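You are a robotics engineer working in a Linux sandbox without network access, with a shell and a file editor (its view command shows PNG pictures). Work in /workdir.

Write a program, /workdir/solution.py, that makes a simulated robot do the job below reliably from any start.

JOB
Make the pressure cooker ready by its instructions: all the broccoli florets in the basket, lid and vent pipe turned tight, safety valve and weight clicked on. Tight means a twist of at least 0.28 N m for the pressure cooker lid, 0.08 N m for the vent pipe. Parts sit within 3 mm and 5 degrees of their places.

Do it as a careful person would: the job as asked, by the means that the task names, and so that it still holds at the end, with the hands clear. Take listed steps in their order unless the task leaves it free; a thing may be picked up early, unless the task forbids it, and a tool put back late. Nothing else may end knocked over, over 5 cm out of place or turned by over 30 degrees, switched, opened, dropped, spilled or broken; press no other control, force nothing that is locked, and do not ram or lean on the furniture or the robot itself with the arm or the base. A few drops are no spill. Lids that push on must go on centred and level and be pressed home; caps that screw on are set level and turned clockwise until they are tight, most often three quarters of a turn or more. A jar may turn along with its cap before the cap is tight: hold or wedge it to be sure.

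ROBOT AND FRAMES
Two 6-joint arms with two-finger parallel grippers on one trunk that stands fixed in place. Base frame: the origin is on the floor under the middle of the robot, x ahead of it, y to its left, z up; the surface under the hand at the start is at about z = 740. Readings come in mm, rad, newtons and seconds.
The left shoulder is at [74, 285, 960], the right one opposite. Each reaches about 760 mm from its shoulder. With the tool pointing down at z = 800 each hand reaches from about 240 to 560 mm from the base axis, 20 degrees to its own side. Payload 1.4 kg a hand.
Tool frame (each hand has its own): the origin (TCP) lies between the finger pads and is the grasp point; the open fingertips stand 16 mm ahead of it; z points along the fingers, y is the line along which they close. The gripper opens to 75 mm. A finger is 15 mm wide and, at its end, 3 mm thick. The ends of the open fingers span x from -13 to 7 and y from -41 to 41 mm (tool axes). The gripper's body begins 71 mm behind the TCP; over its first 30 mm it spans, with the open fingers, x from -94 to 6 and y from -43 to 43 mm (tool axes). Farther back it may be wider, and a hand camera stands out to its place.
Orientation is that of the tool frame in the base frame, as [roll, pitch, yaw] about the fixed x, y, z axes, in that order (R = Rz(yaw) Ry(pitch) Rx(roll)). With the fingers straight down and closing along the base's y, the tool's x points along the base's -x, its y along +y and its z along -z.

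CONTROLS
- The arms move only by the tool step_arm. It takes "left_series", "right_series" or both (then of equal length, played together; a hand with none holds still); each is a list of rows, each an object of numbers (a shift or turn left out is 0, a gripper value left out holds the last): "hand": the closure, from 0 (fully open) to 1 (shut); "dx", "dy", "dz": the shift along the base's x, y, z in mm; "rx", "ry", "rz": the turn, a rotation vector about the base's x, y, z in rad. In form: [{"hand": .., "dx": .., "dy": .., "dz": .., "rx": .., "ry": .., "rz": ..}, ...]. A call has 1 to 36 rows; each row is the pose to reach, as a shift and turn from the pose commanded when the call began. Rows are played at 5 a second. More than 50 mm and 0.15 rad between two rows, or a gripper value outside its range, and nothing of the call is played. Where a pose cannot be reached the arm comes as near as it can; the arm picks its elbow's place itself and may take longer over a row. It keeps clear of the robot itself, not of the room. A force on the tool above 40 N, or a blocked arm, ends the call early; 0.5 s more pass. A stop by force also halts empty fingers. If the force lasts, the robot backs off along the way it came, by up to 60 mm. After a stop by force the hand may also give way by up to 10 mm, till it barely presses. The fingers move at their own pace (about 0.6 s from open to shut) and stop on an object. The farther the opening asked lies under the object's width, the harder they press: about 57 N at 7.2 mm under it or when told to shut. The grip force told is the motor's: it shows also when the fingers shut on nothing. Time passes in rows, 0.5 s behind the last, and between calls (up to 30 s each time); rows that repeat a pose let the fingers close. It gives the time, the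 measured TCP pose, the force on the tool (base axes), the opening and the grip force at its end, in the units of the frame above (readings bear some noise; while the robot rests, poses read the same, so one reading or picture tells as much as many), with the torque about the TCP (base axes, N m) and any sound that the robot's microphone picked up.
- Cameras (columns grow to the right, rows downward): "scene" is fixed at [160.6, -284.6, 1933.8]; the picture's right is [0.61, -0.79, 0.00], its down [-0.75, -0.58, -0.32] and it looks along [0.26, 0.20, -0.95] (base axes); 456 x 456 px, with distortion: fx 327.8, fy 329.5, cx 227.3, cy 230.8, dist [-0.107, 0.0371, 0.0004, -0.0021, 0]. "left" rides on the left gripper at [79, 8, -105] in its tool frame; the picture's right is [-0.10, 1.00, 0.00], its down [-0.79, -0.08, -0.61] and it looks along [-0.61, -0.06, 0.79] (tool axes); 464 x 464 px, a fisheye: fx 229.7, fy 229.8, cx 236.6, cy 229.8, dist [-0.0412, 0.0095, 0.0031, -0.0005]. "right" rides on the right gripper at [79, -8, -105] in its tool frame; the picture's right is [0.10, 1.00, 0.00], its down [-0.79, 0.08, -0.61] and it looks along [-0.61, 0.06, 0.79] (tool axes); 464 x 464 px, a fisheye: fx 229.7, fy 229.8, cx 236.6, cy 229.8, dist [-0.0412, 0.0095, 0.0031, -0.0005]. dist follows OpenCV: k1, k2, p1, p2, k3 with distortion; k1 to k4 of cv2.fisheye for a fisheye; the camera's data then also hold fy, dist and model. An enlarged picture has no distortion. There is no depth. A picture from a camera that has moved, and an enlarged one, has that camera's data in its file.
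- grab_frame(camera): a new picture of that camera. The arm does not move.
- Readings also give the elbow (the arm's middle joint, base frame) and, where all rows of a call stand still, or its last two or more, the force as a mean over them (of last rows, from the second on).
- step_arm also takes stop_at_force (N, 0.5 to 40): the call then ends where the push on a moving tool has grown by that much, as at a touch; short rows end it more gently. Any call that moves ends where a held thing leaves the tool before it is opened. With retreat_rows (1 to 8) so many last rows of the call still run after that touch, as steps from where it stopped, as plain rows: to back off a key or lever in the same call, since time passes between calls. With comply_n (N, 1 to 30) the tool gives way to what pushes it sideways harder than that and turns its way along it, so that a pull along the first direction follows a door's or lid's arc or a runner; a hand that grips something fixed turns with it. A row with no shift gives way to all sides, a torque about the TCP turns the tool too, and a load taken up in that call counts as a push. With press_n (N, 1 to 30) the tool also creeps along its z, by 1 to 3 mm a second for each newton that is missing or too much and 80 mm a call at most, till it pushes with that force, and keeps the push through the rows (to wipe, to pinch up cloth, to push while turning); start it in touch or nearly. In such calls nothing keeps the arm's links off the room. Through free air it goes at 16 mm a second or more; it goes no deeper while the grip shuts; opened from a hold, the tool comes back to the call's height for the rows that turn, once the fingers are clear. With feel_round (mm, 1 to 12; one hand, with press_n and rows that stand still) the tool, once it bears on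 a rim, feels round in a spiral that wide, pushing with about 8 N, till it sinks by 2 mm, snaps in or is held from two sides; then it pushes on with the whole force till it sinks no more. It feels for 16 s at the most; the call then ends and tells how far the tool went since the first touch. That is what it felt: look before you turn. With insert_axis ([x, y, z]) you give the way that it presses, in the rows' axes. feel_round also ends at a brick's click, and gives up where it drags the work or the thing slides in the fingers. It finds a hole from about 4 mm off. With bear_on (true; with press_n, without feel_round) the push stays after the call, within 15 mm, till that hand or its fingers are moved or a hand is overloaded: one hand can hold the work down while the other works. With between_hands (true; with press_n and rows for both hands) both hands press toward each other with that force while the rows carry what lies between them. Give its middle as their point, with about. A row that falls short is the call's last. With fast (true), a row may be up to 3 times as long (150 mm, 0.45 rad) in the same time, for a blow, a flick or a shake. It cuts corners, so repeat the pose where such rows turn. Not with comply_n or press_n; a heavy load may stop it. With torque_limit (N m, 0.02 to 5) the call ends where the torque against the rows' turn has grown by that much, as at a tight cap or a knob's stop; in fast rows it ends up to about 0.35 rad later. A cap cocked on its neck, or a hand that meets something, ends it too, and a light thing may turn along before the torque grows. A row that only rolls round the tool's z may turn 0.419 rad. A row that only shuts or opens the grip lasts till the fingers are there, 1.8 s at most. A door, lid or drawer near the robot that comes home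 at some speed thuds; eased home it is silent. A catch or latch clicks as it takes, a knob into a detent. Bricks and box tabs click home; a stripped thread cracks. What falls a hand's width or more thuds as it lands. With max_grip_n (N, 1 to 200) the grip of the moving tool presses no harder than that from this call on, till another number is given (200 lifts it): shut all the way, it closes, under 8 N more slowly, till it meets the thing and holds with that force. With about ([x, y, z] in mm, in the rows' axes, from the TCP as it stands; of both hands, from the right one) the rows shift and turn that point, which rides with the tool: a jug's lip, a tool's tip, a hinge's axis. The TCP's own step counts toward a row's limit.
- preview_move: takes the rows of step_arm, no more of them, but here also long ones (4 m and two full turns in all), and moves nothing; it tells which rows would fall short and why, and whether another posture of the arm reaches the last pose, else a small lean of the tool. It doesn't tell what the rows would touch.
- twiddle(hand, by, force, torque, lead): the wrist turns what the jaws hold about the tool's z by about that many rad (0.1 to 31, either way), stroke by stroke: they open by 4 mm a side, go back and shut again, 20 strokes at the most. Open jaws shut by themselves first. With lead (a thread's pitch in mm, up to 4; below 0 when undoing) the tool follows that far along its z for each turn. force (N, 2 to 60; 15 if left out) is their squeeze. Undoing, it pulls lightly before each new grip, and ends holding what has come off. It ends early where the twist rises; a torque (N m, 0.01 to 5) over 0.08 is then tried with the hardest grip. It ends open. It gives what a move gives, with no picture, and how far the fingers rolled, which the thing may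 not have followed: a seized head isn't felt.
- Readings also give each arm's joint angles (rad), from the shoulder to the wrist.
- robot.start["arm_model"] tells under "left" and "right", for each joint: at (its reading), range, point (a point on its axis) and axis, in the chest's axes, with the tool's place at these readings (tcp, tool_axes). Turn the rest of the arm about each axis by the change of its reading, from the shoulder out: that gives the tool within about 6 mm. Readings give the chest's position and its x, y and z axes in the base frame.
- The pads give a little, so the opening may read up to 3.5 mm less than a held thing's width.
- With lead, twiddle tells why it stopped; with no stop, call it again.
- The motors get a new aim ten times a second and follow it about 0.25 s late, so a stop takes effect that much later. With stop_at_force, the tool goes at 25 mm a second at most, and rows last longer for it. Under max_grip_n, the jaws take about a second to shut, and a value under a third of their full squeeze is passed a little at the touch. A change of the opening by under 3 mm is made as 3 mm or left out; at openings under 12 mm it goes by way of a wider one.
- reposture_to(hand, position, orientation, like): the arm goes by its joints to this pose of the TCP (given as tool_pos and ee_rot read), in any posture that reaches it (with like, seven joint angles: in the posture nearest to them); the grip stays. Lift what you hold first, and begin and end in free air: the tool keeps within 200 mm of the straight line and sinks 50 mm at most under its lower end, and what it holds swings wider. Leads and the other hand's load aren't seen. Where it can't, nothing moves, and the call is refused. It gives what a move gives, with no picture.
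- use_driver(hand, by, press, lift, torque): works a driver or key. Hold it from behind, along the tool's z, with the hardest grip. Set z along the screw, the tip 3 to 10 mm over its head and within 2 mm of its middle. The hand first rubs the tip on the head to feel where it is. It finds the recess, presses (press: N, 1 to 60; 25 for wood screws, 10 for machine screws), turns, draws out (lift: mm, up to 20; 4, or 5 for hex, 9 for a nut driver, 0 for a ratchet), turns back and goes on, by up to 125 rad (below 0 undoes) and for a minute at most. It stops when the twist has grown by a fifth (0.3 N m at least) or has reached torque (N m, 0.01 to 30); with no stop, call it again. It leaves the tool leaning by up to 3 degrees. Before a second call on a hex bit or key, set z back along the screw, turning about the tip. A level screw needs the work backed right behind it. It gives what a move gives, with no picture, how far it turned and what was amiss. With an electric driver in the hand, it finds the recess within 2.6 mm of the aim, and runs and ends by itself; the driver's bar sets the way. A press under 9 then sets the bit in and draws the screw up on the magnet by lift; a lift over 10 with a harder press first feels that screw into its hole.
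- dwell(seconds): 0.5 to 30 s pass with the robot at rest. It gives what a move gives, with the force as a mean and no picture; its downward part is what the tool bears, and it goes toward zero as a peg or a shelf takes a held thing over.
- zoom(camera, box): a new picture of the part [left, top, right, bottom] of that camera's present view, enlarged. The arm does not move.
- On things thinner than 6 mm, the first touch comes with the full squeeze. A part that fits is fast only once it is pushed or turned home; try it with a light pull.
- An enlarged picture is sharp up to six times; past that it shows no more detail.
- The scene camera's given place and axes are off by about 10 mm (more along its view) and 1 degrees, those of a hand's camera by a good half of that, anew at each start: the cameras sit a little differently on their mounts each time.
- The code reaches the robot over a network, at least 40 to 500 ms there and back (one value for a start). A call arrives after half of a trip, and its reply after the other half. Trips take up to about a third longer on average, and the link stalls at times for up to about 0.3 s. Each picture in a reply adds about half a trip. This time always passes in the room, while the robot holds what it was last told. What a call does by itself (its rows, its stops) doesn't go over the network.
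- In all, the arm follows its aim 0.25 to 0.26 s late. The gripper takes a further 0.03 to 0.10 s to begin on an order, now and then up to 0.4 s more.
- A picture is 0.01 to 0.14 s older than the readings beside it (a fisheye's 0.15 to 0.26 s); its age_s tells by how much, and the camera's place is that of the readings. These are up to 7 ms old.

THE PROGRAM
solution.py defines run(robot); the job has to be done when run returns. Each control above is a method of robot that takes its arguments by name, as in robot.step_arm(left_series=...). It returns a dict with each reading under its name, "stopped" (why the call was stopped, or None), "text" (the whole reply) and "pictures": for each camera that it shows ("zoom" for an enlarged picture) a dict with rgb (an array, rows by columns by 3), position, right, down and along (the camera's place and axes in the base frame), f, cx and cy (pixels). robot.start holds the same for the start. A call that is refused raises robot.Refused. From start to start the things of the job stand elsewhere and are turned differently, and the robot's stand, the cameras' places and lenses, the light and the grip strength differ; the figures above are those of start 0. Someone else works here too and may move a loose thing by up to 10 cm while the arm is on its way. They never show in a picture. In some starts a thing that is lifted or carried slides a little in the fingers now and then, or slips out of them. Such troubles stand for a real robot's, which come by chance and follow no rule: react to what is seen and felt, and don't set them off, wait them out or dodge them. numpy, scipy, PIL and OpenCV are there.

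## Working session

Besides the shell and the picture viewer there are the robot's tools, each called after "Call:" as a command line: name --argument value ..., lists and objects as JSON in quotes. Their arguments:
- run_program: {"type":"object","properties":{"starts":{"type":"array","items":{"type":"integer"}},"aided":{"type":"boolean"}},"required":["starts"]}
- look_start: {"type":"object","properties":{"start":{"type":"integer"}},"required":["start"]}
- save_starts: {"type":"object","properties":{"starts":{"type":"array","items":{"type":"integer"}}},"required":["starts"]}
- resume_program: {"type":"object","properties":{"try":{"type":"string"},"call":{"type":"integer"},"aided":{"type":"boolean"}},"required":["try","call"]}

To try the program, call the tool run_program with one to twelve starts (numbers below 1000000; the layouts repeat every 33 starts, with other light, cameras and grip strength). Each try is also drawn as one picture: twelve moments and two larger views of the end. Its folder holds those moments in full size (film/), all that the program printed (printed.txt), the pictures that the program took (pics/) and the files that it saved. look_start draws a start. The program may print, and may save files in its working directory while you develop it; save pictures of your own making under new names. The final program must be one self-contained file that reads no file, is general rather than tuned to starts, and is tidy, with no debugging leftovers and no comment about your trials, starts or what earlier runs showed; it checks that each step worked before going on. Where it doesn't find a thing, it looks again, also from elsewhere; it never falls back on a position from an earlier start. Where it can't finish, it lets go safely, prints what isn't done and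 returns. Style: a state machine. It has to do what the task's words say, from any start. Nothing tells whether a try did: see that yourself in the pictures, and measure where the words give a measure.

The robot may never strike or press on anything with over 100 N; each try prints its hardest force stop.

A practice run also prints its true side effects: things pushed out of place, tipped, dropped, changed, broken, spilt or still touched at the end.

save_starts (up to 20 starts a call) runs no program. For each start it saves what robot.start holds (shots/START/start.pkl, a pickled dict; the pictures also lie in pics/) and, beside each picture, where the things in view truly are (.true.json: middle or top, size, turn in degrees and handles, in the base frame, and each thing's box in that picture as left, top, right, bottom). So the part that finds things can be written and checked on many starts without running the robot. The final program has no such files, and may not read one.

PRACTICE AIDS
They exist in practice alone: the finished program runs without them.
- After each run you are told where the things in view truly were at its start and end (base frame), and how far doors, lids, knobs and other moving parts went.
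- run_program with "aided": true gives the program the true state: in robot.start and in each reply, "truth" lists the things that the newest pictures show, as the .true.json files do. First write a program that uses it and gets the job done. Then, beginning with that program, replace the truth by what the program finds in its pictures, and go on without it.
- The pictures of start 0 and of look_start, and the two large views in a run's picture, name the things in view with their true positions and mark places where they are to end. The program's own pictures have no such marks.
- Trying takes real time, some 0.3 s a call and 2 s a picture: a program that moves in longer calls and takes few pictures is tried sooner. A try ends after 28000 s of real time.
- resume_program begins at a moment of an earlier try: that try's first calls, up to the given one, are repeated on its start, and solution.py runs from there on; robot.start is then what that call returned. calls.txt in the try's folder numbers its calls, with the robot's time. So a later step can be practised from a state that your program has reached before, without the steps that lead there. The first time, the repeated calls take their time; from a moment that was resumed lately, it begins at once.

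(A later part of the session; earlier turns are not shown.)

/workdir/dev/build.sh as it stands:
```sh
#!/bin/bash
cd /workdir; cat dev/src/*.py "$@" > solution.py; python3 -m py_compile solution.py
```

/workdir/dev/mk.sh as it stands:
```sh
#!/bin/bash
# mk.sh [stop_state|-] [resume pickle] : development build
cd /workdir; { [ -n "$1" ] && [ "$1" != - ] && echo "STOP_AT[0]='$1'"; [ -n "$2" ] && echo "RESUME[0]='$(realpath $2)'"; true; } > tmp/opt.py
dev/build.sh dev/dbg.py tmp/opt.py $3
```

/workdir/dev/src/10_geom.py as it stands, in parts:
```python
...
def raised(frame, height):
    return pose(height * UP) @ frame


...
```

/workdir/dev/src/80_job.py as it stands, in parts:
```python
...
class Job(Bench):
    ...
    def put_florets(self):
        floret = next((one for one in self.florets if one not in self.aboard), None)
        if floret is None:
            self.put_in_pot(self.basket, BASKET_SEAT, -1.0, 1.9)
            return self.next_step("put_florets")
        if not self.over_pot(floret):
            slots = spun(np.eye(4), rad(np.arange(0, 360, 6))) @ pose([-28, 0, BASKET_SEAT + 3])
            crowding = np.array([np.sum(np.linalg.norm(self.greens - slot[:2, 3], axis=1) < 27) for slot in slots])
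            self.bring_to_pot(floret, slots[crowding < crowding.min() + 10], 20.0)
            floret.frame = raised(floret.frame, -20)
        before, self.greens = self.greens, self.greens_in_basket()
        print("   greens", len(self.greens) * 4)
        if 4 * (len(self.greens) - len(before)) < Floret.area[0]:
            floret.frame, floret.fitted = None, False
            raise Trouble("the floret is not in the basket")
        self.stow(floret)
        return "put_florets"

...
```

```bash
cd /workdir && cat dev/src/50_arm.py dev/src/57_search.py dev/dbg.py
```

```text
# ---------------------------------------------------------------- moving one arm

class Arm:
    """One arm with its hand camera. Moves are closed on the readings, which takes out the arm's sag."""

    def __init__(self, robot, side, readings):
        self.robot, self.side, self.readings = robot, side, readings
        foot = np.add(robot.start["arm_model"][side]["point"][0], robot.start["chest position"])
        self.reach = Reach([foot[0], foot[1], robot.start["chest position"][2]])
        self.lens = robot.start["pictures"][side]
        self.mount = inverse(self.reading) @ self.camera_as_told(self.lens)
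        self.errors = np.zeros(14)
        self.table_tint = np.zeros(3)
        self.held, self.hold, self.lifted = None, None, False
        self.stopped, self.clicks, self.failures = None, 0, []

    @property
    def reading(self):
        angles = self.readings[self.side + "_ee_rot"]
        return pose(self.readings[self.side + "_tool_pos"], Rotation.from_euler("xyz", angles).as_matrix())

    @property
    def tool(self):
        return self.actual(self.reading)

    def hinges(self, reading):
        """The axes of the first eight errors: the foot's two tilts and the six joints' offsets."""
        return [(self.reach.foot, axis) for axis in np.eye(3)[:2]] + self.reach.joints(reading)

    def actual(self, reading):
        """Where the tool is when it is read there. Errors 8 to 10 shift the foot, the last three turn the camera."""
        tool = reading
        for (point, axis), error in zip(self.hinges(reading)[::-1], self.errors[7::-1]):
            tool = turned(tool, turn(error * axis), point)
        return shifted(tool, self.errors[8:11])

    def camera(self, tool):
        return tool @ pose(np.zeros(3), turn(self.errors[11:])) @ self.mount

    def as_read(self, tool):
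        reading = tool
        for _ in range(3):
            reading = reading @ inverse(self.actual(reading)) @ tool
        return reading

    @property
    def opening(self):
        return self.readings[self.side + "_opening"]

    @property
    def force(self):
        return np.array(self.readings[self.side + "_wrist_force"], float)

    @staticmethod
    def camera_as_told(picture):
        axes = np.array([picture["right"], picture["down"], picture["along"]], float).T
        return pose(picture["position"], Rotation.from_matrix(axes).as_matrix())

    def call(self, control, **arguments):
        try:
            reply = getattr(self.robot, control)(**arguments)
        except self.robot.Refused as refusal:
            raise Trouble("%s was refused: %s" % (control, refusal))
        self.readings.update({key: value for key, value in reply.items() if key.startswith(("left_", "right_"))})
        self.stopped = reply.get("stopped")
        self.clicks += len(re.findall("heard:.*(?:snap|click)", reply.get("text", "")))
        return reply

    def view(self, box=None):
        if box is None:
            picture = self.call("grab_frame", camera=self.side)["pictures"][self.side]
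        else:
            picture = self.call("zoom", camera=self.side, box=[float(edge) for edge in box])["pictures"]["zoom"]
        return View(picture, self)

    def close_view(self, place, radius):
        """An enlarged picture of a ball of that radius."""
        whole = View(self.lens, self)
        half = np.clip(whole.focal[0] * radius / norm(place - whole.eye), whole.size / 12, whole.size / 3)
        middle = np.clip(whole.project(place), half, whole.size - half)
        return self.view(np.r_[middle - half, middle + half])

    def finger_view(self):
        return self.close_view(apply(self.tool, [0, 0, 5]), 60)

    def calibrate_camera(self, views):
        """Place the camera on the hand by the fingers' outline, which stays sharp in a blend of pictures."""
        view = views[0]
        view.rgb = np.mean([one.rgb for one in views], 0)
        view.clear = np.pad(np.ones((view.size - 6,) * 2, np.uint8), 3)
        fingers = finger_edges(np.mean([one.opening for one in views]))
        shifts = [(*across, along) for across in circle(8, 0, 4)[:, :2] for along in range(-32, 33, 16)]
        fits = [fit(view, lambda eye: fingers, shifted(view.tool, view.camera[:3, :3] @ shift),
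                    leeway(14, 14, 0.008, 0.008), search=10) for shift in shifts]
        found = max(fits, key=lambda one: one.score)
        if found.score > 0.5:
            self.mount = inverse(found.frame) @ view.camera
        return found.score > 0.5

    def play(self, path, opening=None, rest=1, **options):
        """Run through the poses, five a second. True if nothing stopped the arm."""
        path = [self.as_read(step) for step in path]
        path += path[-1:] * rest
        for first in range(0, len(path), 36):
            start, rows = self.reading, []
            for step in path[first:first + 36]:
                change = np.r_[step[:3, 3] - start[:3, 3], turn_vector(step[:3, :3] @ start[:3, :3].T)]
                rows.append(dict(zip(("dx", "dy", "dz", "rx", "ry", "rz"), map(float, change))))
                if opening is not None:
                    rows[-1]["hand"] = float(np.clip(1 - opening / FULL_OPENING, 0, 1))
            self.call("step_arm", **{self.side + "_series": rows}, **options)
            if self.stopped:
                return False
        return True

    def paced(self, way, speed):
        """Poses along a way, a fifth of a second apart, with a soft start and stop, and slower at full stretch."""
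        way = [blend(a, b, share) for a, b in zip(way, way[1:]) for share in np.arange(4) / 4] + way[-1:]
        _, radius, height, pitch, _, _ = self.reach.posture(np.array([self.as_read(step) for step in way]))
        bends = np.abs(np.diff(self.reach.fold(radius, height, pitch)[3]))
        steps = [gap(a, b) for a, b in zip(way, way[1:])]
        time = np.r_[0, np.cumsum([max(length / speed, 150 * bend / speed, angle / min(0.5, speed / 100))
                                   for (length, angle), bend in zip(steps, bends)])]
        count = int(np.ceil(5 * time[-1])) + 1
        weights = np.minimum(np.minimum(np.arange(count), np.arange(count)[::-1]) + 1, 2)
        places = np.interp(np.cumsum(weights) / weights.sum() * time[-1], time, np.arange(len(way)))
        return [blend(way[int(at)], way[min(int(at) + 1, len(way) - 1)], at % 1) for at in places]

    def line(self, goal, speed=80.0, **options):
        return self.play(self.paced([self.tool, goal], speed), **options)

    def follow(self, way, speed, opening=None):
        if not self.play(self.paced(way, speed), opening):
            raise Trouble("the %s arm was stopped: %s" % (self.side, self.stopped))

    def steer(self, goal, speed):
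        self.follow([self.tool, goal], speed)

    def settle(self, goal, speed=60.0, within=0.8, tries=3):
        """Go straight to the goal and trim until the readings agree with it, but not against something in the way."""
        for _ in range(tries):
            self.steer(goal, speed)
            length, angle = gap(self.tool, goal)
            if length < within and angle < rad(0.8) or self.force @ unit(self.tool[:3, 3] - goal[:3, 3]) > 8:
                break

    def twist(self, point, angle, step, **options):
        """Turn clockwise about an upright axis through the point, that much a row. Gives the angle that was made."""
        start, before = self.tool, self.reach.posture(self.tool)
        angles = np.r_[0, 0, np.arange(step, angle + step / 2, step)]
        for first in range(0, len(angles), 35):
            if not self.play([shifted(turned(start, turn(-one * UP), point), (self.tool[2, 3] - start[2, 3]) * UP)
                              for one in angles[first:first + 35]], **options):
                break
        change = before - self.reach.posture(self.tool)
        return change[0] + change[5]

    def set_opening(self, opening, **options):
        self.play([self.tool], opening, rest=2, **options)

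    def shut(self, squeeze):
        """Close the fingers with that force, until they come no further."""
        for _ in range(4):
            before = self.opening
            self.set_opening(0.0, max_grip_n=squeeze)
            if self.readings[self.side + "_gripper_force"] > 0.6 * min(squeeze, 40) or before - self.opening < 0.5:
                break

    def sweep(self, start, goal):
        """A way that swings about the arm's foot, so that it stays within reach."""
        a, b = self.reach.posture(start), self.reach.posture(goal)
        length, angle = gap(start, goal)
        count = int(max(length / 25, max(angle, abs(b[5] - a[5])) / 0.15)) + 2
        way = []
        for share in np.linspace(0, 1, count):
            step = self.reach.tool(a + share * (b - a))
            step[2, 3] = start[2, 3] + share * (goal[2, 3] - start[2, 3])
            way.append(step)
        return way

    def drawn_in(self, tool):
        """The pose, moved toward the arm's foot as far as it needs to be within reach."""
        inward = -toward(self.reach.bearing(tool[:3, 3]))
        for distance in range(0, 90, 6):
            if self.slack(shifted(tool, distance * inward)) > 0:
                return shifted(tool, distance * inward)
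        return tool

    def slack(self, tools):
        """How far the poses are inside the arm's limits, which hold for the roll as it is read."""
        return self.reach.slack(tools @ turned(np.eye(4), turn(-self.errors[7] * UP), np.array([-HAND_CRANK, 0, 0])))

    def clearance(self, room, tools, balls):
        """For each pose, how far the forearm and the balls that ride with the tool are from the room."""
        return np.minimum(room.clearance(carried(tools, balls), balls[:, 3:]),
                          room.clearance(self.reach.forearm(tools), FOREARM_BALLS))

    def route(self, goal, room, balls):
        """The lowest way up, across and down that keeps the balls clear of the room."""
        start, best = self.tool, None
        ends = self.clearance(room, np.array([start, goal]), balls)
        for height in np.arange(min(start[2, 3], goal[2, 3]), max(TABLE + 330, start[2, 3] + 1), 15.0):
            tops = [self.drawn_in(raised(end, height - end[2, 3])) if height > end[2, 3] else end
                    for end in (start, goal)]
            across = np.array(self.sweep(*tops))
            needed = np.minimum(np.min([np.minimum(least, 18) - 2 + 0.3 * np.linalg.norm(across[:, :3, 3] - end[:3, 3], axis=1)
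                                        for least, end in zip(ends, (start, goal))], 0), 18)
            shafts = np.array([[blend(end, top, share) for share in (0.2, 0.4, 0.7)]
                               for end, top in zip((start, goal), tops)])
            merit = (min(np.min(self.clearance(room, across, balls) - needed), 0)
                     + min(np.min(self.clearance(room, shafts, balls).T - np.minimum(ends, 8) + 2), 0)
                     + 2 * min(self.slack(across).min() + 5, 0))
            if best is None or merit > best[0]:
                best = (merit, [start, *across, goal])
            if merit >= 0:
                break
        return best[1]

    def shape(self, opening=None):
        """The balls that fill the hand and what it holds."""
        balls = hand_shape(max(self.opening, opening or 0.0))
        if self.held is None:
            return balls
        load = self.held.balls()
        load[:, :3] = apply(self.hold, load[:, :3])
        return np.vstack([balls, load])

    def travel(self, goal, room, opening=None):
        self.follow(self.route(goal, room, self.shape(opening)), 170.0 if self.held is None else 120.0, opening)
        if gap(self.tool, goal)[0] > 4:
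            self.settle(goal, within=3.0)


# ---------------------------------------------------------------- searching the table

CELL = 3.0
GRID = np.stack(np.meshgrid(np.arange(130, 1000, CELL), np.arange(-750, 870, CELL), indexing="ij"), -1)


def plan_view(view, height):
    """The picture laid onto a level plane, and where it shows that plane well."""
    points = np.dstack([GRID, np.full(GRID.shape[:2], height)])
    pixels = view.project(points)
    steep = np.linalg.norm(points - view.eye, axis=-1) < 2.6 * (view.eye[2] - height)
    return view.sample(view.sharp, pixels), view.shows(pixels) & steep


def tints(logs):
    """Red over green, green over blue, and green, as logarithms."""
    return logs @ np.array([[1, 0, 0], [-1, 1, 1], [0, -1, 0]], np.float32)


def table_tint(views):
    """The commonest colour on the table's level before the robot."""
    samples = []
    for view in views:
        image, shown = plan_view(view, TABLE)
        samples.append(tints(image[shown & (np.abs(GRID - [520, 60]) < [200, 450]).all(2)]))
    samples = np.vstack(samples)
    tint = np.median(samples, 0)
    for _ in range(3):
        tint = np.median(samples[np.linalg.norm(samples[:, :2] - tint[:2], axis=1) < 0.2], 0)
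    return tint


def circle_places(view, radius, height, count=4):
    """Where the picture shows circles of about that radius at about that height."""
    image, shown = plan_view(view, height)
    slope = cv2.Sobel(image, cv2.CV_32F, 0, 1) + 1j * cv2.Sobel(image, cv2.CV_32F, 1, 0)
    slope = (slope * slope).sum(2) / ((np.abs(slope) ** 2).sum(2) + 1.0) * shown
    steps = np.arange(-int(1.2 * radius / CELL), int(1.2 * radius / CELL) + 1) * CELL
    offsets, votes = steps[:, None] + 1j * steps, 0
    for scale in (0.93, 1.0, 1.07):
        band = np.exp(-0.5 * ((np.abs(offsets) - scale * radius) / 3) ** 2)
        kernel = band / band.sum() * np.exp(2j * np.angle(offsets))
        votes = np.maximum(votes, sum(cv2.filter2D(part(slope), -1, part(kernel), borderType=cv2.BORDER_CONSTANT)
                                      for part in (np.real, np.imag)))
    tops = (votes == ndimage.maximum_filter(votes, 15)) & (votes > 0.2)
    return GRID[tops][np.argsort(-votes[tops])[:count]]


def coloured_right(view, frame, bands):
    """Whether circles round the thing's middle are as warm in colour, beside the table's, as they should be."""
    for radius, height, least, most in bands:
        pixels = view.project(apply(frame, circle(radius, height)))
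        warmth = (tints(view.sample(view.sharp, pixels)) - view.arm.table_tint)[view.shows(pixels), :2].sum(1)
        if len(warmth) and np.mean((warmth > least) & (warmth < most)) < 0.5:
            return False
    return True


def best_cluster(votes, width):
    """Of (place, merit, ...) tuples, those around the place that has most merit near it."""
    def near(vote):
        return [other for other in votes if flat_distance(vote[0], other[0]) < width]
    return max((near(vote) for vote in votes), key=lambda group: sum(one[1] for one in group), default=[])


def round_sightings(thing, views, others=()):
    """Fits of a big round thing, clear of the others, that agree with each other, as (place, merit, view, fit)."""
    votes = []
    for view in views:
        for x, y in circle_places(view, thing.radius - 2, thing.level + thing.pivot):
            if any(flat_distance((x, y), other.place) < 0.6 * (thing.radius + other.radius) for other in others):
                continue
            found = fit(view, thing.edges, pose([x, y, thing.level]), leeway(18, 18, 0.05), 12, thing.pivot)
            if found.seen > 0.45 and found.score > 0.48 and coloured_right(view, found.frame, thing.bands):
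                merit = (found.score - 0.35) * np.exp(-0.5 * ((found.place[2] - thing.level) / 30) ** 2)
                votes.append((found.place, merit, view, found))
    return best_cluster(votes, 55)


def hidden_by(view, things, margin=4.0):
    """The picture's pixels that those things cover."""
    return view.covered([thing.hull(margin) for thing in things if thing.frame is not None])


def blobs(view, thing, height, hidden=False):
    """Patches of the thing's colour and size, as (place at that height, pixels)."""
    blur = 0.8 if view.fisheye is not None else 2.0
    mask = thing.coloured(tints(view.logs(blur)) - view.arm.table_tint) & (view.clear > 0) & ~np.asarray(hidden)
    count, labels = cv2.connectedComponents(cv2.morphologyEx(mask.astype(np.uint8), cv2.MORPH_CLOSE, np.ones((3, 3))))
    found = []
    for label in 1 + np.flatnonzero(np.bincount(labels.ravel(), minlength=count)[1:] >= 12):
        pixels = np.argwhere(labels == label)[:, ::-1].astype(float)
        middle = pixels.mean(0)
        ray, right, down = view.rays(middle + [[0, 0], [1, 0], [0, 1]])
        place = view.on_level(middle, height)
        area = len(pixels) * norm(np.cross(right - ray, down - ray)) * norm(place - view.eye) ** 2
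        narrow, wide = np.linalg.eigvalsh(np.cov(pixels.T) + np.eye(2) / 12)
        compact = wide < 12 * narrow and len(pixels) > 7 * np.sqrt(narrow * wide)
        if ray[2] < -0.15 and compact and thing.area[0] < area < thing.area[1]:
            found.append((place, pixels))
    return found


def small_sightings(thing, views, covers, chart):
    """Places on the table where a small thing seems to be, the likeliest first."""
    votes = []
    for view in views:
        for place, _ in blobs(view, thing, TABLE + 3 + thing.pivot, hidden_by(view, covers)):
            if chart.on_table(place, -8) and norm(place - view.eye) < 750:
                votes.append((place, (350 / max(norm(place - view.eye), 250)) ** 2))
    places = []
    while votes:
        group = best_cluster(votes, 22)
        places.append(np.average([vote[0] for vote in group], 0, [vote[1] for vote in group]))
        votes = [vote for vote in votes if flat_distance(vote[0], places[-1]) > 35]
    return places


def distance_map(mask):
    """The distance from the marked cells in mm, negative inside them."""
    if not mask.any():
        return np.full(mask.shape, 1000.0)
    return CELL * (ndimage.distance_transform_edt(~mask) - ndimage.distance_transform_edt(mask))


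def look_up(chart, points):
    cells = np.round((np.asarray(points)[..., :2] - GRID[0, 0]) / CELL).astype(int)
    return chart[np.clip(cells[..., 0], 0, chart.shape[0] - 1), np.clip(cells[..., 1], 0, chart.shape[1] - 1)]


def opened(mask, cells):
    return cv2.morphologyEx(mask.astype(np.uint8), cv2.MORPH_OPEN, np.ones((cells, cells))) > 0


class Chart:
    """The table without the job's parts: its edges, the prep board, other low things and the instruction card."""

    def __init__(self, views, things, drying_place):
        layers = []
        for view in views:
            image, shown = plan_view(view, TABLE + 3)
            pixels = np.clip(np.round(view.project(np.dstack([GRID, np.full(shown.shape, TABLE + 3)]))), 0, view.size - 1)
            shown &= ~hidden_by(view, things, 6)[pixels[..., 1].astype(int), pixels[..., 0].astype(int)]
            layers.append(np.ma.array(tints(image) - view.arm.table_tint, mask=np.dstack([~shown] * 3)))
        red, green, light = np.moveaxis(np.ma.median(np.ma.stack(layers), 0).filled(0.0), 2, 0)
        grey, yellow = red + green < -0.2, green - red + 0.25 * light > 0.21
        wood = ~grey & ~yellow
        x, y = GRID[:, 0, 0], GRID[0, :, 1]
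        share = ndimage.uniform_filter1d(wood[:, (y > -300) & (y < 500)].mean(1), 3)
        self.front = x[np.flatnonzero((share < 0.35) & (x < 420)).max(initial=0)] + CELL
        share = ndimage.uniform_filter1d(wood[(x > self.front + 5) & (x < self.front + 330)].mean(0), 3)
        self.right = y[np.flatnonzero((share < 0.2) & (y < -380)).max(initial=0)] + CELL
        self.left = y[np.flatnonzero((share < 0.2) & (y > 480)).min(initial=len(y) - 1)] - CELL
        self.inside = np.min([GRID[..., 0] - self.front, GRID[..., 1] - self.right, self.left - GRID[..., 1]], 0)

        board = np.zeros(wood.shape, np.uint8)
        cream = opened((red < -0.14) & (light > 0.5) & (self.inside > 0) & (GRID[..., 0] < self.front + 280), 3)
        count, labels = cv2.connectedComponents(cv2.dilate(cream.astype(np.uint8), np.ones((9, 9))))
        if count > 1:
            cells = np.argwhere(cream & (labels == np.argmax(np.bincount(labels[cream]))))[:, ::-1]
            cv2.fillConvexPoly(board, np.round(cv2.boxPoints(cv2.minAreaRect(cells))).astype(np.int32), 1)
        self.board = distance_map(board > 0)
        other = (self.inside > 6) & (self.board > 7)
        self.card = distance_map(opened(grey & other & (GRID[..., 0] > self.front + 280), 15))
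        _, labels = cv2.connectedComponents(opened(yellow & other & (red > -0.25), 4).astype(np.uint8))
        low = (labels > 0) & (np.bincount(labels.ravel())[labels] * CELL ** 2 > 800)
        self.low = distance_map(low | (np.linalg.norm(GRID - drying_place[:2], axis=2) < 100))

    def on_table(self, place, margin):
        return look_up(self.inside, place) > margin and look_up(self.card, place) > margin

    def level(self, place):
        return TABLE + 8.0 if look_up(self.board, place) < 0 else TABLE


NO_POSTS = np.zeros((0, 5))
BODY_FRONT, BODY_TOP, BODY_BERTH = 147.0, 905.0, 29.0


class Room:
    """All that a hand and its load have to keep clear of."""

    def __init__(self, chart, posts):
        self.chart, self.posts = chart, np.vstack([NO_POSTS, *posts])

    def clearance(self, centres, sizes):
        """For each bunch of balls, with their radii and allowances, the least distance from the room."""
        height, (radii, allowances) = centres[..., 2], sizes.T

        def apart(beside, above):
            return np.hypot(np.maximum(beside, 0), np.maximum(above, 0)) + np.minimum(np.maximum(beside, above), 0)

        body = apart(centres[..., 0] - BODY_FRONT, height - BODY_TOP) - np.maximum(BODY_BERTH - radii, 0)
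        least = np.minimum(height - TABLE + allowances, body)
        for x, y, inner, outer, top in self.posts:
            close = np.hypot(centres[..., 0, 0] - x, centres[..., 0, 1] - y) < outer + 320
            out = np.hypot(centres[close, :, 0] - x, centres[close, :, 1] - y)
            distance = apart(np.maximum(out - outer, inner - out), height[close] - top)
            least[close] = np.minimum(least[close], distance + allowances)
        if self.chart is not None:
            least = np.minimum(least, centres[..., 1] - self.chart.right)
            for layer, top in ((self.chart.board, 8), (self.chart.low, 12), (self.chart.card, 275)):
                least = np.minimum(least, apart(look_up(layer, centres), height - TABLE - top) + allowances)
        return np.min(least - radii, -1)


# ---- development only
import io, os, pickle, time
np.set_printoptions(precision=1, suppress=True, linewidth=200)
LOG, TAG, TRUTH, CALLS = [], [''], {}, [0]
VERBOSE = 1
import builtins
_out = open('debug.txt', 'w')
def print(*a):
    builtins.print(*a, file=_out, flush=True)
    if a and isinstance(a[0], str) and a[0].startswith(('Not done', 'Done', '**', 'Trouble')): builtins.print(*a)
_call, _fit, _view = Arm.call, fit, Arm.view
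def _logged_call(self, control, **arguments):
    reply = _call(self, control, **arguments)
    CALLS[0] += 1
    if reply.get('stopped'): print('   !! stopped', self.side, reply['stopped'])
    odd = [l for l in reply.get('text', '').split('\n') if l.strip() and not l.startswith(('stops so far', 'left_', 'right_', 'chest', 't:', 'taken', 'left joints', 'right joints', 'truth', 'stopped in')) and control not in ('zoom', 'grab_frame')]
    if odd: print('   ~~', odd)
    if 'pictures' in reply and len(reply['pictures']):
        p = dict(list(reply['pictures'].values())[0])
        p['rgb'] = cv2.imencode('.png', p['rgb'])[1]
        LOG.append(dict(tag=TAG[0], side=self.side, pic=p, tool=self.reading, mount=self.mount.copy(), errors=self.errors.copy(), opening=self.opening, t=reply.get('t'),
                        q=self.readings.get(self.side + '_joint angles'), truth=reply.get('truth'), fits=[], call=CALLS[0], tint=self.table_tint))
    return reply
Arm.call = _logged_call
def _logged_view(self, box=None):
    view = _view(self, box); view.index = len(LOG) - 1
    return view
Arm.view = _logged_view
def true_near(view, frame, name):
    ts = [t for t in LOG[view.index]['truth'] or [] if name.split()[-1] == t['name'].split()[-1]]
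    return min(ts, key=lambda t: norm(np.array(t['centre']) - frame[:3, 3]), default=None)
def fit(view, model, guess, information, search=0.0, height=0.0):
    f = _fit(view, model, guess, information, search, height)
    if TAG[0] != 'look_around' and hasattr(view, 'index') and view.index < len(LOG):
        rows = model(apply(inverse(f.frame), view.eye)); u = view.project(apply(f.frame, rows[:, :3]))
        name = getattr(model, '__name__', '?').replace('_edges', '')
        LOG[view.index]['fits'].append(dict(name=name, pixels=u[view.shows(u)], score=f.score, frame=f.frame, guess=guess))
        if VERBOSE and (f.score > .45 or len(LOG[view.index]['fits']) < 2):
            t = true_near(view, f.frame, name)
            extra = ''
            if t:
                c = apply(f.frame, [0, 0, t['size'][2] / 2]); extra = 'true %s y%.0f t%.0f err %s' % (t['centre'], t['yaw'], t['tilt'], c - t['centre'])
            print('   #%d %s s%.2f v%.2f at %s tilt %s d %s %s' % (view.index, name, f.score, f.seen, f.place, np.degrees(f.frame[:2, 2]), f.place - guess[:3, 3], extra))
    return f
def save_log():
    pickle.dump(LOG, open('log.pkl', 'wb'))
class _P(pickle.Pickler):
    def persistent_id(self, o):
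        if o is self.robot: return 'robot'
        if isinstance(o, type) and globals().get(o.__name__) is o and o.__module__ == __name__: return o.__name__
class _U(pickle.Unpickler):
    def persistent_load(self, k): return self.robot if k == 'robot' else globals()[k]
def dump(robot, job, state):
    with open('state_%03d_%s.pkl' % (CALLS[0], state), 'wb') as f:
        p = _P(f); p.robot = robot; p.dump((job, state, CALLS[0]))
def resume(robot, path):
    u = _U(open(path, 'rb')); u.robot = robot
    job, state, CALLS[0] = u.load()
    print('   resume gap', gap(job.left.reading, pose(robot.start['left_tool_pos'], job.left.reading[:3, :3]))[0])
    job.left.readings.update({k: v for k, v in robot.start.items() if k.startswith(('left_', 'right_'))})
    state = RESUME[1] or state
    return job, state
def _wrap_state(name):
    method = getattr(Job, name)
    def state(self):
        TAG[0] = name; dump(self.left.robot, self, name)
        print('==', name, 'call', CALLS[0], 'cpu %.0f' % time.process_time())
        if name == STOP_AT[0]: raise SystemExit
        return method(self)
    setattr(Job, name, state)
STOP_AT = [None]
for _n in [n for n, v in list(vars(Job).items()) if callable(v) and v.__code__.co_argcount == 1 and any(('"%s"' % n) in l for l in open('/workdir/dev/src/80_job.py'))]: _wrap_state(_n)
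_plan_move = plan_move
def plan_move(thing, *a, **k):
    m = _plan_move(thing, *a, **k)
    if m is None: print('   plan', thing.name, None); return m
    print('   plan %s: %s cost %.1f lean %.0f roll %.0f spot %s' % (thing.name, m.arm.side, m.cost, np.degrees(np.arccos(-m.tool[2, 2])), np.degrees(m.arm.reach.posture(m.tool)[5]), m.spot and (m.spot[0][:3, 3], 'lying' * int(is_lying(m.spot[0])))))
    return m
_shut = Arm.shut
def _logged_shut(self, squeeze):
    a = self.tool; _shut(self, squeeze)
    print('   shut %.1f force %.1f moved %s F %s' % (self.opening, self.readings[self.side + '_gripper_force'], self.tool[:3, 3] - a[:3, 3], self.force))
Arm.shut = _logged_shut
_run = run
RESUME = [None, None]
def run(robot):
    try:
        if RESUME[0]:
            job, state = resume(robot, RESUME[0])
            if 'carry_out' in globals(): carry_out(job, state)
            else:
                while state != 'stop': state = getattr(job, state)()
        else: _run(robot)
    except SystemExit: pass
    except Exception:
        import traceback; print(' ', traceback.format_exc()); print('**', traceback.format_exc()[-300:])
    finally: save_log()

_fm = Floret.measure
def _floret_measure(self, view, spread):
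    f = _fm(self, view, spread)
    t = f is not None and true_near(view, f, 'floret')
    print('   #%d floret' % view.index, None if f is None else (f[:3, 3], round(np.degrees(heading(f[:, 0])))), t and (t['centre'], t['yaw'] + 90, t['tilt'], apply(inverse(f), t['centre'])))
    if f is not None: LOG[view.index]['fits'].append(dict(name='floret', pixels=view.project(apply(f, [(x, 0, 21) for x in range(-38, 13, 2)] + [(0, y, 21) for y in range(-23, 24, 2)])), score=1, frame=f))
    return f
Floret.measure = _floret_measure


def say(arm,tag):
    print('  ',tag,'z %.1f'%arm.tool[2,3],arm.tool[:2,3],'F',arm.force,'T',np.array(arm.readings[arm.side+'_wrist_torque'])*1000,'roll %.0f'%np.degrees(arm.reach.posture(arm.tool)[5]),'open %.1f'%arm.opening)
def truth(arm,*names):
    arm.view(); print('   truth',[(t['name'].split()[-1],t['centre'],t['yaw'],t['tilt']) for t in LOG[-1]['truth'] or [] if t['name'].split()[-1] in names])
MOST_TROUBLES = 4
_call2 = Arm.call
def _capped(self, control, **a):
    if CALLS[0] > CAP[0]: print('** call cap'); raise SystemExit
    return _call2(self, control, **a)
CAP = [1000]
Arm.call = _capped
```

```bash
cd /workdir && cat > tmp/ed.py <<'E'
import sys
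sys.path.insert(0,'/workdir/dev'); from sub import *
sub('80_job','crowding.min() + 10], 20.0)','crowding.min() + 10], 23.0)')
sub('80_job','floret.frame = raised(floret.frame, -20)','floret.frame = raised(floret.frame, -23)')
E
python3 tmp/ed.py && dev/mk.sh - && echo ok; cat dev/src/35_fit.py | sed -n 1,200p
```

```text
ok


# ---------------------------------------------------------------- fitting edge models to pictures

# What changes in the logarithms of red, green and blue on leaving a thing across its edge.
ANY = (0.0, 0.0, 0.0)
GREY = (1.0, 0.0, -1.0)
DARK = (0.6, 0.3, 0.0)
LIGHT = (-0.33, -0.33, -0.33)
BLUE = (0.7, 0.0, -0.7)
RED = (-0.7, 0.7, 0.0)
BRASS = (0.0, -1.0, 1.0)


def edges(points, along, outward, colour, weight=1.0):
    """Rows of point, tangent, outward direction, colour change and weight, in a thing's own frame."""
    rows = np.empty((len(points), 13))
    rows[:, :3], rows[:, 3:6], rows[:, 6:9], rows[:, 9:12], rows[:, 12] = points, along, outward, colour, weight
    return rows


def rim(radius, height, colour, count=60, weight=1.0, centre=(0.0, 0.0)):
    outward = circle(1.0, 0.0, count)
    return edges(circle(radius, height, count, centre), np.cross(UP, outward), outward, colour, weight)


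def wire(middles, along, thickness, eye, colour, weight=1.0):
    """Both flanks of a round wire, as seen from the eye."""
    side = unit(np.cross(along, middles - eye))
    return np.vstack([edges(middles + sign * thickness / 2 * side, along, sign * side, colour, weight)
                      for sign in (-1, 1)])


def hoop(radius, height, thickness, eye, colour, count=60, weight=1.0):
    along = np.cross(UP, circle(1.0, 0.0, count))
    return wire(circle(radius, height, count), along, thickness, eye, colour, weight)


def turned_body(profile, centre=(0.0, 0.0), count=48):
    return np.vstack([circle(radius, height, count, centre) for radius, height in profile])


def as_seen(points, eye, toward_point):
    """The points on a picture plane across the line of sight."""
    local = (points - eye) @ turn_onto(UP, unit(toward_point - eye))
    return (1000 * local[:, :2] / np.maximum(local[:, 2:], 1.0)).astype(np.float32)


def outline(body, eye, colour, count=48, weight=1.0):
    """The outline of a convex body, given by its corners, as seen from the eye."""
    middle = body.mean(0)
    flat = as_seen(body, eye, middle)
    order = cv2.convexHull(flat, returnPoints=False)[:, 0]
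    order = np.r_[order, order[0]]
    run = np.r_[0, np.cumsum(np.linalg.norm(np.diff(flat[order], axis=0), axis=1))]
    at = np.interp((np.arange(count) + 0.5) / count * run[-1], run, np.arange(len(order)))
    a, b = body[order[at.astype(int)]], body[order[at.astype(int) + 1]]
    points = a + (at % 1)[:, None] * (b - a)
    return edges(points, unit(b - a), unit(points - middle), colour, weight)


def creases(prism, eye):
    """The edges of an upright prism, given by its lower and then its upper corners, that face the eye."""
    low, high = np.split(prism, 2)
    facing = np.sum((low + np.roll(low, -1, 0)) * (eye - low), 1) > 0
    shown = np.r_[facing | (eye[2] > high[0, 2]), facing | (eye[2] < low[0, 2]), facing | np.roll(facing, 1)]
    a = np.repeat(np.vstack([high, low, low])[shown], 4, 0)
    b = np.repeat(np.vstack([np.roll(high, -1, 0), np.roll(low, -1, 0), high])[shown], 4, 0)
    return edges(a + np.resize([0.2, 0.4, 0.6, 0.8], (len(a), 1)) * (b - a), unit(b - a), UP, ANY)


def not_behind(rows, body, eye, margin=6.0):
    """The rows that a convex body does not cover."""
    middle = body.mean(0)
    hull = cv2.convexHull(as_seen(body, eye, middle))
    depth = [cv2.pointPolygonTest(hull, (float(x), float(y)), True) for x, y in as_seen(rows[:, :3], eye, middle)]
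    return rows[np.array(depth) < -margin] if len(rows) else rows


class Probe:
    """The picture's edges near a model's edges: where they lie across them, and how each shift moves the model."""

    def __init__(self, view, rows, frame, reach, pivot):
        points = apply(frame, rows[:, :3])
        pixels = view.project(points)
        slopes = np.stack([view.project(points + 0.1 * axis) - pixels for axis in np.eye(3)], 2) / 0.1
        along = unit(np.einsum("nij,nj->ni", slopes, rows[:, 3:6] @ frame[:3, :3].T))
        outward = np.einsum("nij,nj->ni", slopes, rows[:, 6:9] @ frame[:3, :3].T)
        normal = along[:, ::-1] * [1, -1]
        normal *= np.where(np.sum(normal * outward, 1, keepdims=True) < 0, -1, 1)
        push = np.einsum("ni,nij->nj", normal, slopes)
        self.jacobian = np.hstack([push, np.cross(points - pivot, push)])
        self.weight = rows[:, 12] * view.shows(pixels)
        self.seen = self.weight.sum() / max(rows[:, 12].sum(), 1e-6)

        offsets = np.arange(-reach - 2, reach + 3)
        across = pixels[:, None] + offsets[:, None] * normal[:, None]
        values = sum(view.sample(view.sharp, across + step * along[:, None]) for step in (-1.5, 0, 1.5)) / 3
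        change = values[:, 2:] - values[:, :-2]
        signed = np.einsum("nkc,nc->nk", change, rows[:, 9:12])
        response = np.where(rows[:, 9:12].any(1)[:, None], signed, np.linalg.norm(change, axis=2) * 0.45)
        before, middle, after = response[:, :-2], response[:, 1:-1], response[:, 2:]
        peaks = np.where((middle > before) & (middle >= after) & view.shows(across[:, 2:-2]), middle, 0)
        best = np.argsort(-peaks, 1)[:, :min(6, reach)]
        fine = 0.5 * (before - after) / np.minimum(before - 2 * middle + after, -1e-6)
        self.place = best - reach + np.clip(np.take_along_axis(fine, best, 1), -0.5, 0.5)
        height = np.maximum(np.take_along_axis(peaks, best, 1) - 0.015, 0)
        self.strength = height / (height + 0.06)

    def match(self, change, width):
        return self.strength * np.exp(-0.5 * ((self.place - (self.jacobian @ change)[:, None]) / width) ** 2)

    def scores(self, changes, width):
        grid = np.arange(-60, 61)
        table = np.max(self.strength[:, None] * np.exp(-0.5 * ((self.place[:, None] - grid[:, None]) / width) ** 2), 2)
        columns = np.clip(np.round(self.jacobian @ changes.T).astype(int) + 60, 0, 120)
        return self.weight @ np.take_along_axis(table, columns, 1) / max(self.weight.sum(), 1e-6)


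class Fit:
    """A pose with the mean strength of the edges that bear it out and the share of the model in view."""

    def __init__(self, frame, score, seen):
        self.frame, self.score, self.seen = frame, score, seen
        self.place = frame[:3, 3]


def leeway(across, up, tilt, yaw=0.01):
    """The inverse spread of a guess at a thing that stands on something."""
    return np.diag(np.array([across, across, up, tilt, tilt, yaw], float) ** -2)


def leeway_in_hand(tool, slide, swing):
    """The same for a thing between the fingers, which can slide along them and swing about their closing line."""
    axes = np.kron(np.eye(2), tool[:3, :3])
    return axes @ np.diag(np.array([slide, 1.2, slide, min(swing, 0.03), swing, 0.03], float) ** -2) @ axes.T


def fit(view, model, guess, information, search=0.0, height=0.0):
    """Fit model(eye) from a guess that has some leeway.

    search is the width in mm over which other starting points are tried; height is that of the pivot.
    """

    def probe(frame, reach):
        rows = model(apply(inverse(frame), view.eye))
        return Probe(view, rows, frame, reach, apply(frame, height * UP))

    def moved(frame, change):
        return shifted(turned(frame, turn(change[3:]), apply(frame, height * UP)), change[:3])

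    def offset(frame):
        return np.r_[apply(frame, height * UP) - apply(guess, height * UP),
                     turn_vector(frame[:3, :3] @ guess[:3, :3].T)]

    def refine(frame, widths):
        for width in widths:
            edge, change, off = probe(frame, int(3 * width) + 3), np.zeros(6), offset(frame)
            for _ in range(5):
                match = edge.match(change, width)
                mass = match.sum(1) + 1e-9
                weight = 0.3 * edge.weight * match.max(1) * mass / (mass + 0.1) / width ** 2
                wanted = np.sum(match * edge.place, 1) / mass
                normal = edge.jacobian.T * weight
                change = np.linalg.solve(normal @ edge.jacobian + information,
                                         normal @ wanted - information @ off)
            frame = moved(frame, change)
        return Fit(frame, edge.weight @ edge.match(change, 1.0).max(1) / max(edge.weight.sum(), 1e-6), edge.seen)

    def scanned(depth):
        """The best starting points at one distance from the eye."""
        frame = shifted(guess, depth * sight[:, 2])
        scale = norm(view.project(pivot + depth * sight[:, 2] + sight[:, 0]) - view.project(pivot))
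        reach = int(np.clip(search * scale, 4, 45))
        steps = np.arange(-reach, reach + 1, 1.5) / scale
        grid = np.stack(np.meshgrid(steps, steps, [0.0], indexing="ij"), -1)[:, :, 0] @ sight.T
        changes = np.concatenate([grid, 0 * grid], -1)
        edge = probe(frame, reach + 6)
        scores = edge.scores(changes.reshape(-1, 6), 1.8).reshape(grid.shape[:2]) * min(1, 3 * edge.seen)
        tops = np.argwhere(scores == ndimage.maximum_filter(scores, 5))
        return [(scores[i, j], moved(frame, changes[i, j])) for i, j in tops]

    starts = [guess]
    if search:
        pivot = apply(guess, height * UP)
        sight = turn_onto(UP, unit(pivot - view.eye))
        pixels = view.project(apply(guess, model(apply(inverse(guess), view.eye))[:, :3]))
        step = 3.0 * norm(pivot - view.eye) / np.linalg.norm(pixels - pixels.mean(0), axis=1).mean()
        count = int(np.clip(round(2 / np.sqrt(information[2, 2]) / step), 0, 7))
        found = sum((scanned(k * step) for k in range(-count, count + 1)), [])
        starts += [frame for _, frame in sorted(found, key=lambda one: -one[0])[:6]]
    rough = [refine(start, (3.0, 2.0, 1.3)) for start in starts]
    best = max(rough, key=lambda one: one.score * one.seen ** 0.25
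               - 0.004 * offset(one.frame) @ information @ offset(one.frame))
    return refine(best.frame, (1.0, 0.8))
```

Call:
run_program --starts '[40,9]' --aided true

```text
start 40: the program ran to its end; ended at 1001 s after 580 calls; force stops 0; side effects: none; picture: runs/029_start40/film.png
truly, at the start (base frame, mm): pressure cooker pot middle [620.0, 160.0, 797.0], turned -90.0 degrees; steamer trivet middle [508.0, 383.0, 752.0], turned -85.0 degrees; steamer basket middle [485.0, -40.0, 777.0], turned -90.0 degrees; broccoli floret middle [430.0, 235.0, 768.0], turned -90.0 degrees; broccoli floret middle [430.0, 160.0, 769.0], turned -90.0 degrees; broccoli floret middle [412.0, 84.0, 768.0], turned -36.0 degrees; sealing ring middle [574.0, -219.0, 759.0], turned -84.0 degrees; pressure cooker lid middle [665.0, 478.0, 769.0], turned -56.0 degrees; safety valve middle [398.0, 560.0, 750.0], turned -125.0 degrees; vent pipe middle [420.0, -239.0, 748.0], turned -170.0 degrees; pressure weight middle [378.0, -192.0, 756.0], turned -21.0 degrees; valve holder middle [460.0, 510.0, 744.0], turned -90.0 degrees; cream prep board middle [435.0, 160.0, 744.0], turned -90.0 degrees; long drying board middle [574.0, -219.0, 747.0], turned -84.0 degrees
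truly, at the end (base frame, mm): pressure cooker pot middle [429.0, 403.0, 797.0], turned -158.0 degrees; pressure cooker lid middle [429.0, 403.0, 874.0], turned -121.0 degrees; safety valve middle [456.0, 447.0, 882.0], turned -59.0 degrees; vent pipe middle [402.0, 358.0, 888.0], turned -177.0 degrees; pressure weight middle [402.0, 358.0, 903.0], turned 17.0 degrees; long drying board middle [574.0, -220.0, 747.0], turned -85.0 degrees
Done.

start 9: the program ran to its end; ended at 1208 s after 647 calls; force stops 0; side effects: none; picture: runs/029_start9/film.png
truly, at the start (base frame, mm): pressure cooker pot middle [570.0, 10.0, 797.0], turned -90.0 degrees; steamer trivet middle [430.0, 210.0, 752.0], turned -70.0 degrees; steamer basket middle [435.0, -190.0, 777.0], turned -90.0 degrees; broccoli floret middle [365.0, 79.0, 768.0], turned -90.0 degrees; broccoli floret middle [365.0, 4.0, 769.0], turned -90.0 degrees; broccoli floret middle [365.0, -71.0, 768.0], turned -90.0 degrees; sealing ring middle [587.0, -361.0, 759.0], turned -89.0 degrees; pressure cooker lid middle [671.0, 343.0, 769.0], turned -40.0 degrees; safety valve middle [351.0, 377.0, 750.0], turned -7.0 degrees; vent pipe middle [397.0, -333.0, 748.0], turned -175.0 degrees; pressure weight middle [449.0, -391.0, 756.0], turned -154.0 degrees; cream prep board middle [370.0, 4.0, 744.0], turned -90.0 degrees; valve holder middle [410.0, 360.0, 744.0], turned -90.0 degrees
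truly, at the end (base frame, mm): pressure cooker pot middle [421.0, 245.0, 797.0], turned -7.0 degrees; pressure cooker lid middle [421.0, 245.0, 874.0], turned -134.0 degrees; safety valve middle [457.0, 283.0, 882.0], turned 2.0 degrees; vent pipe middle [385.0, 208.0, 887.0], turned 38.0 degrees; pressure weight middle [385.0, 208.0, 903.0], turned -48.0 degrees
Trouble: the left arm was stopped: stopped in row 5 (left hand): the held thing left the tool; the commanded pose is now the measured one.
Trouble: the right arm was stopped: stopped in row 5 (right hand): the held thing left the tool; the commanded pose is now the measured one.
Done.
```

```bash
cd /workdir; grep -v '^   #' runs/029_start9/debug.txt | grep -v 'shut\|twisted' | cut -c1-190 | head -150
```

```text
== look_around call 0 cpu 0
== draw_lid call 32 cpu 14
== clear_way call 32 cpu 14
   way [418. 240.] 363.1903633082794 ['trivet']
   plan trivet: left cost 8.0 lean 4 roll 4 spot (array([436., 546., 740.]), '')
== slide_pot call 52 cpu 15
== put_trivet call 69 cpu 16
   plan trivet: left cost 1.5 lean 10 roll 7 spot None
   seated trivet [-1.9  0.5  4.4] 0.10156108264627244
   seated trivet [-0.1  0.6  3.9] 0.2177617256317186
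== put_basket call 114 cpu 18
   plan basket: left cost 5.9 lean 38 roll 2 spot None
   !! stopped left stopped in row 5 (left hand): the held thing left the tool; the commanded pose is now the measured one
Trouble: the left arm was stopped: stopped in row 5 (left hand): the held thing left the tool; the commanded pose is now the measured one.
== recover call 125 cpu 18
== put_basket call 130 cpu 18
   plan basket: left cost 6.3 lean 45 roll 1 spot None
   seated basket [-1.8 -0.9 29.2] 0.3188750338996232
   seated basket [ 1.2 -1.7 29.6] 0.38943900217566335
   seated basket [ 1.2 -0.6 29.5] 0.24940276244199203
== put_florets call 190 cpu 20
   plan floret: left cost 2.9 lean 12 roll 40 spot None
   greens 1000
== put_florets call 218 cpu 21
   plan floret: left cost 3.6 lean 0 roll 30 spot None
   greens 2060
== put_florets call 246 cpu 22
   plan floret: left cost 5.0 lean 0 roll 28 spot None
   greens 2996
== put_florets call 272 cpu 22
   seated basket [ 1.2 -0.6 30.2] 0.2653770455218304
== put_ring call 274 cpu 23
   plan ring: right cost 20.3 lean 0 roll 46 spot (array([553.,  15., 740.]), '')
   plan ring: left cost 7.4 lean 0 roll 73 spot None
   seated ring [ -1.1  -1.9 109.6] 0.3294864198816481
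== put_lid call 318 cpu 25
   plan lid: left cost 12.5 lean 38 roll -14 spot (array([454., 519., 740.]), '')
   plan lid: left cost 0.0 lean 0 roll 1 spot None
   pot past lid [-0.1 -2.4 -0.3]
   lid down at 107.41751799415374 [ 0.8 -0.8 -0.5] None
   lid [  0.    0.  106.1] 0.7203442125988209 -34.80372291979238
== tighten_lid call 363 cpu 27
   !! stopped left stopped in row 30 (left hand): the torque grew by the amount asked; the commanded pose is now the measured one
   !! stopped left stopped in row 7 (left hand): the torque grew by the amount asked; the commanded pose is now the measured one
   again 102.79203184541487
   lid [  0.    0.  103.2] 0.6823000465360881 -132.6098350529708
== put_pipe call 379 cpu 27
   plan vent pipe: right cost 16.7 lean 45 roll 11 spot (array([373.,  24., 748.]), '')
   !! stopped right stopped in row 5 (right hand): the held thing left the tool; the commanded pose is now the measured one
Trouble: the right arm was stopped: stopped in row 5 (right hand): the held thing left the tool; the commanded pose is now the measured one.
== recover call 392 cpu 31
   lid [  0.    0.  103.4] 0.5195826043566393 -132.60887531488174
== put_pipe call 396 cpu 31
   plan vent pipe: right cost 16.6 lean 45 roll -5 spot (array([373.,  24., 748.]), '')
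   ~~ ["right hand out of reach, approached as far as the arm can: row 1 (row 1: the arm would meet the robot's body; short by 3.0 mm and 0.0 rad)"]
   ~~ ["right hand out of reach, approached as far as the arm can: row 2 (row 2: the arm would meet the robot's body; short by 6.0 mm and 0.0 rad)"]
   ~~ ["right hand out of reach, approached as far as the arm can: row 1 (row 1: the arm would meet the robot's body; short by 3.0 mm and 0.0 rad)"]
   plan vent pipe: left cost 0.1 lean 0 roll 1 spot None
   miss [-2.6  3.6 21.8] [0.7 0.4] 0.44
   miss [ 2.2 -0.3 23.3] [0.2 0. ] 0.47
   miss [ 0.7 -0.9 23.2] [-0.   0.1] 0.47
   miss [ 0.6 -0.6 22.9] [-0.2  0.1] 0.47
   on lid [-0.1 -0.7 -4.2] z 912.2 [391.  211.7] F [ 1.2  0.5 -0.6] T [-50. -20.   0.] roll 2 open 7.4
   sits vent pipe [ 0.6 -0.4  5.1] 0.32604255826456735 0.58
   !! stopped left stopped in row 5 (left hand): the torque grew by the amount asked; the commanded pose is now the measured one
   !! stopped left stopped in row 5 (left hand): the torque grew by the amount asked; the commanded pose is now the measured one
   again 14.775313434760958
   lid [  0.   0. 103.] 0.5746131350401266 -132.5553632828636
   sits vent pipe [ 0.8 -1.3  1.2] 0.45188678003822585 0.59
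== put_valve call 530 cpu 43
   plan safety valve: left cost 2.5 lean 0 roll 39 spot None
   miss [ 4.  -0.5 22.4] [-1.3 -0.8] 0.56
   miss [-1.3  0.3 19.5] [ 0.3 -0.3] 0.51
   miss [-0.5 -0.2 20.2] [-0.9 -0.2] 0.52
   on lid [-0.3 -1.2 -0.3] z 903.9 [462.1 289.1] F [ 0.7 -0.2  0.2] T [10.  0.  0.] roll 62 open 16.3
   miss [ 1.7  1.  18.9] [0.1 0.4] 0.53
   miss [-0.4  0.1 19.6] [0.6 0.5] 0.52
   ~~ ['the left tool went since the first touch: [0.3, 0.2, -2.1]']
   on lid [ 0.2 -0.2 -6. ] z 897.7 [461.6 286.7] F [-1.6  2.3  9.9] T [70. 30.  0.] roll 63 open 16.3
   sits safety valve [-0.4 -0.9 -0.1] 0.18722391325370666 0.79
   ~~ ['heard: snap']
   pressed z 908.8 [461.2 288.5] F [ 0.3  3.3 20. ] T [70. 40. 10.] roll 64 open 0.0
   sits safety valve [-0.1 -0.2 -1.1] 0.33865042238046594 0.79
== put_weight call 582 cpu 45
   plan weight: right cost 12.7 lean 1 roll 3 spot (array([373.,  24., 748.]), '')
   plan weight: left cost 1.8 lean 0 roll 1 spot None
   miss [ 1.4 -1.2 30.1] [0.1 0.8] 0.48
   miss [ 0.2 -0.4 30.7] [-0.3  0.4] 0.51
   on lid [ -1.1   0.3 -14.1] z 910.0 [390.4 210.5] F [ 0.  -0.3 -0.3] T [ 40.   0. -20.] roll 29 open 28.6
   sits weight [0.1 0.5 0.8] 0.7750127321060638 0.53
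   ~~ ['heard: snap']
   pressed z 936.8 [390.  210.4] F [-0.2  0.6 16.9] T [ 40. -90.   0.] roll 30 open 0.0
   sits weight [ 0.1  0.5 -0.4] 0.8687255440583083 0.51
== finish call 644 cpu 51
Done.
```

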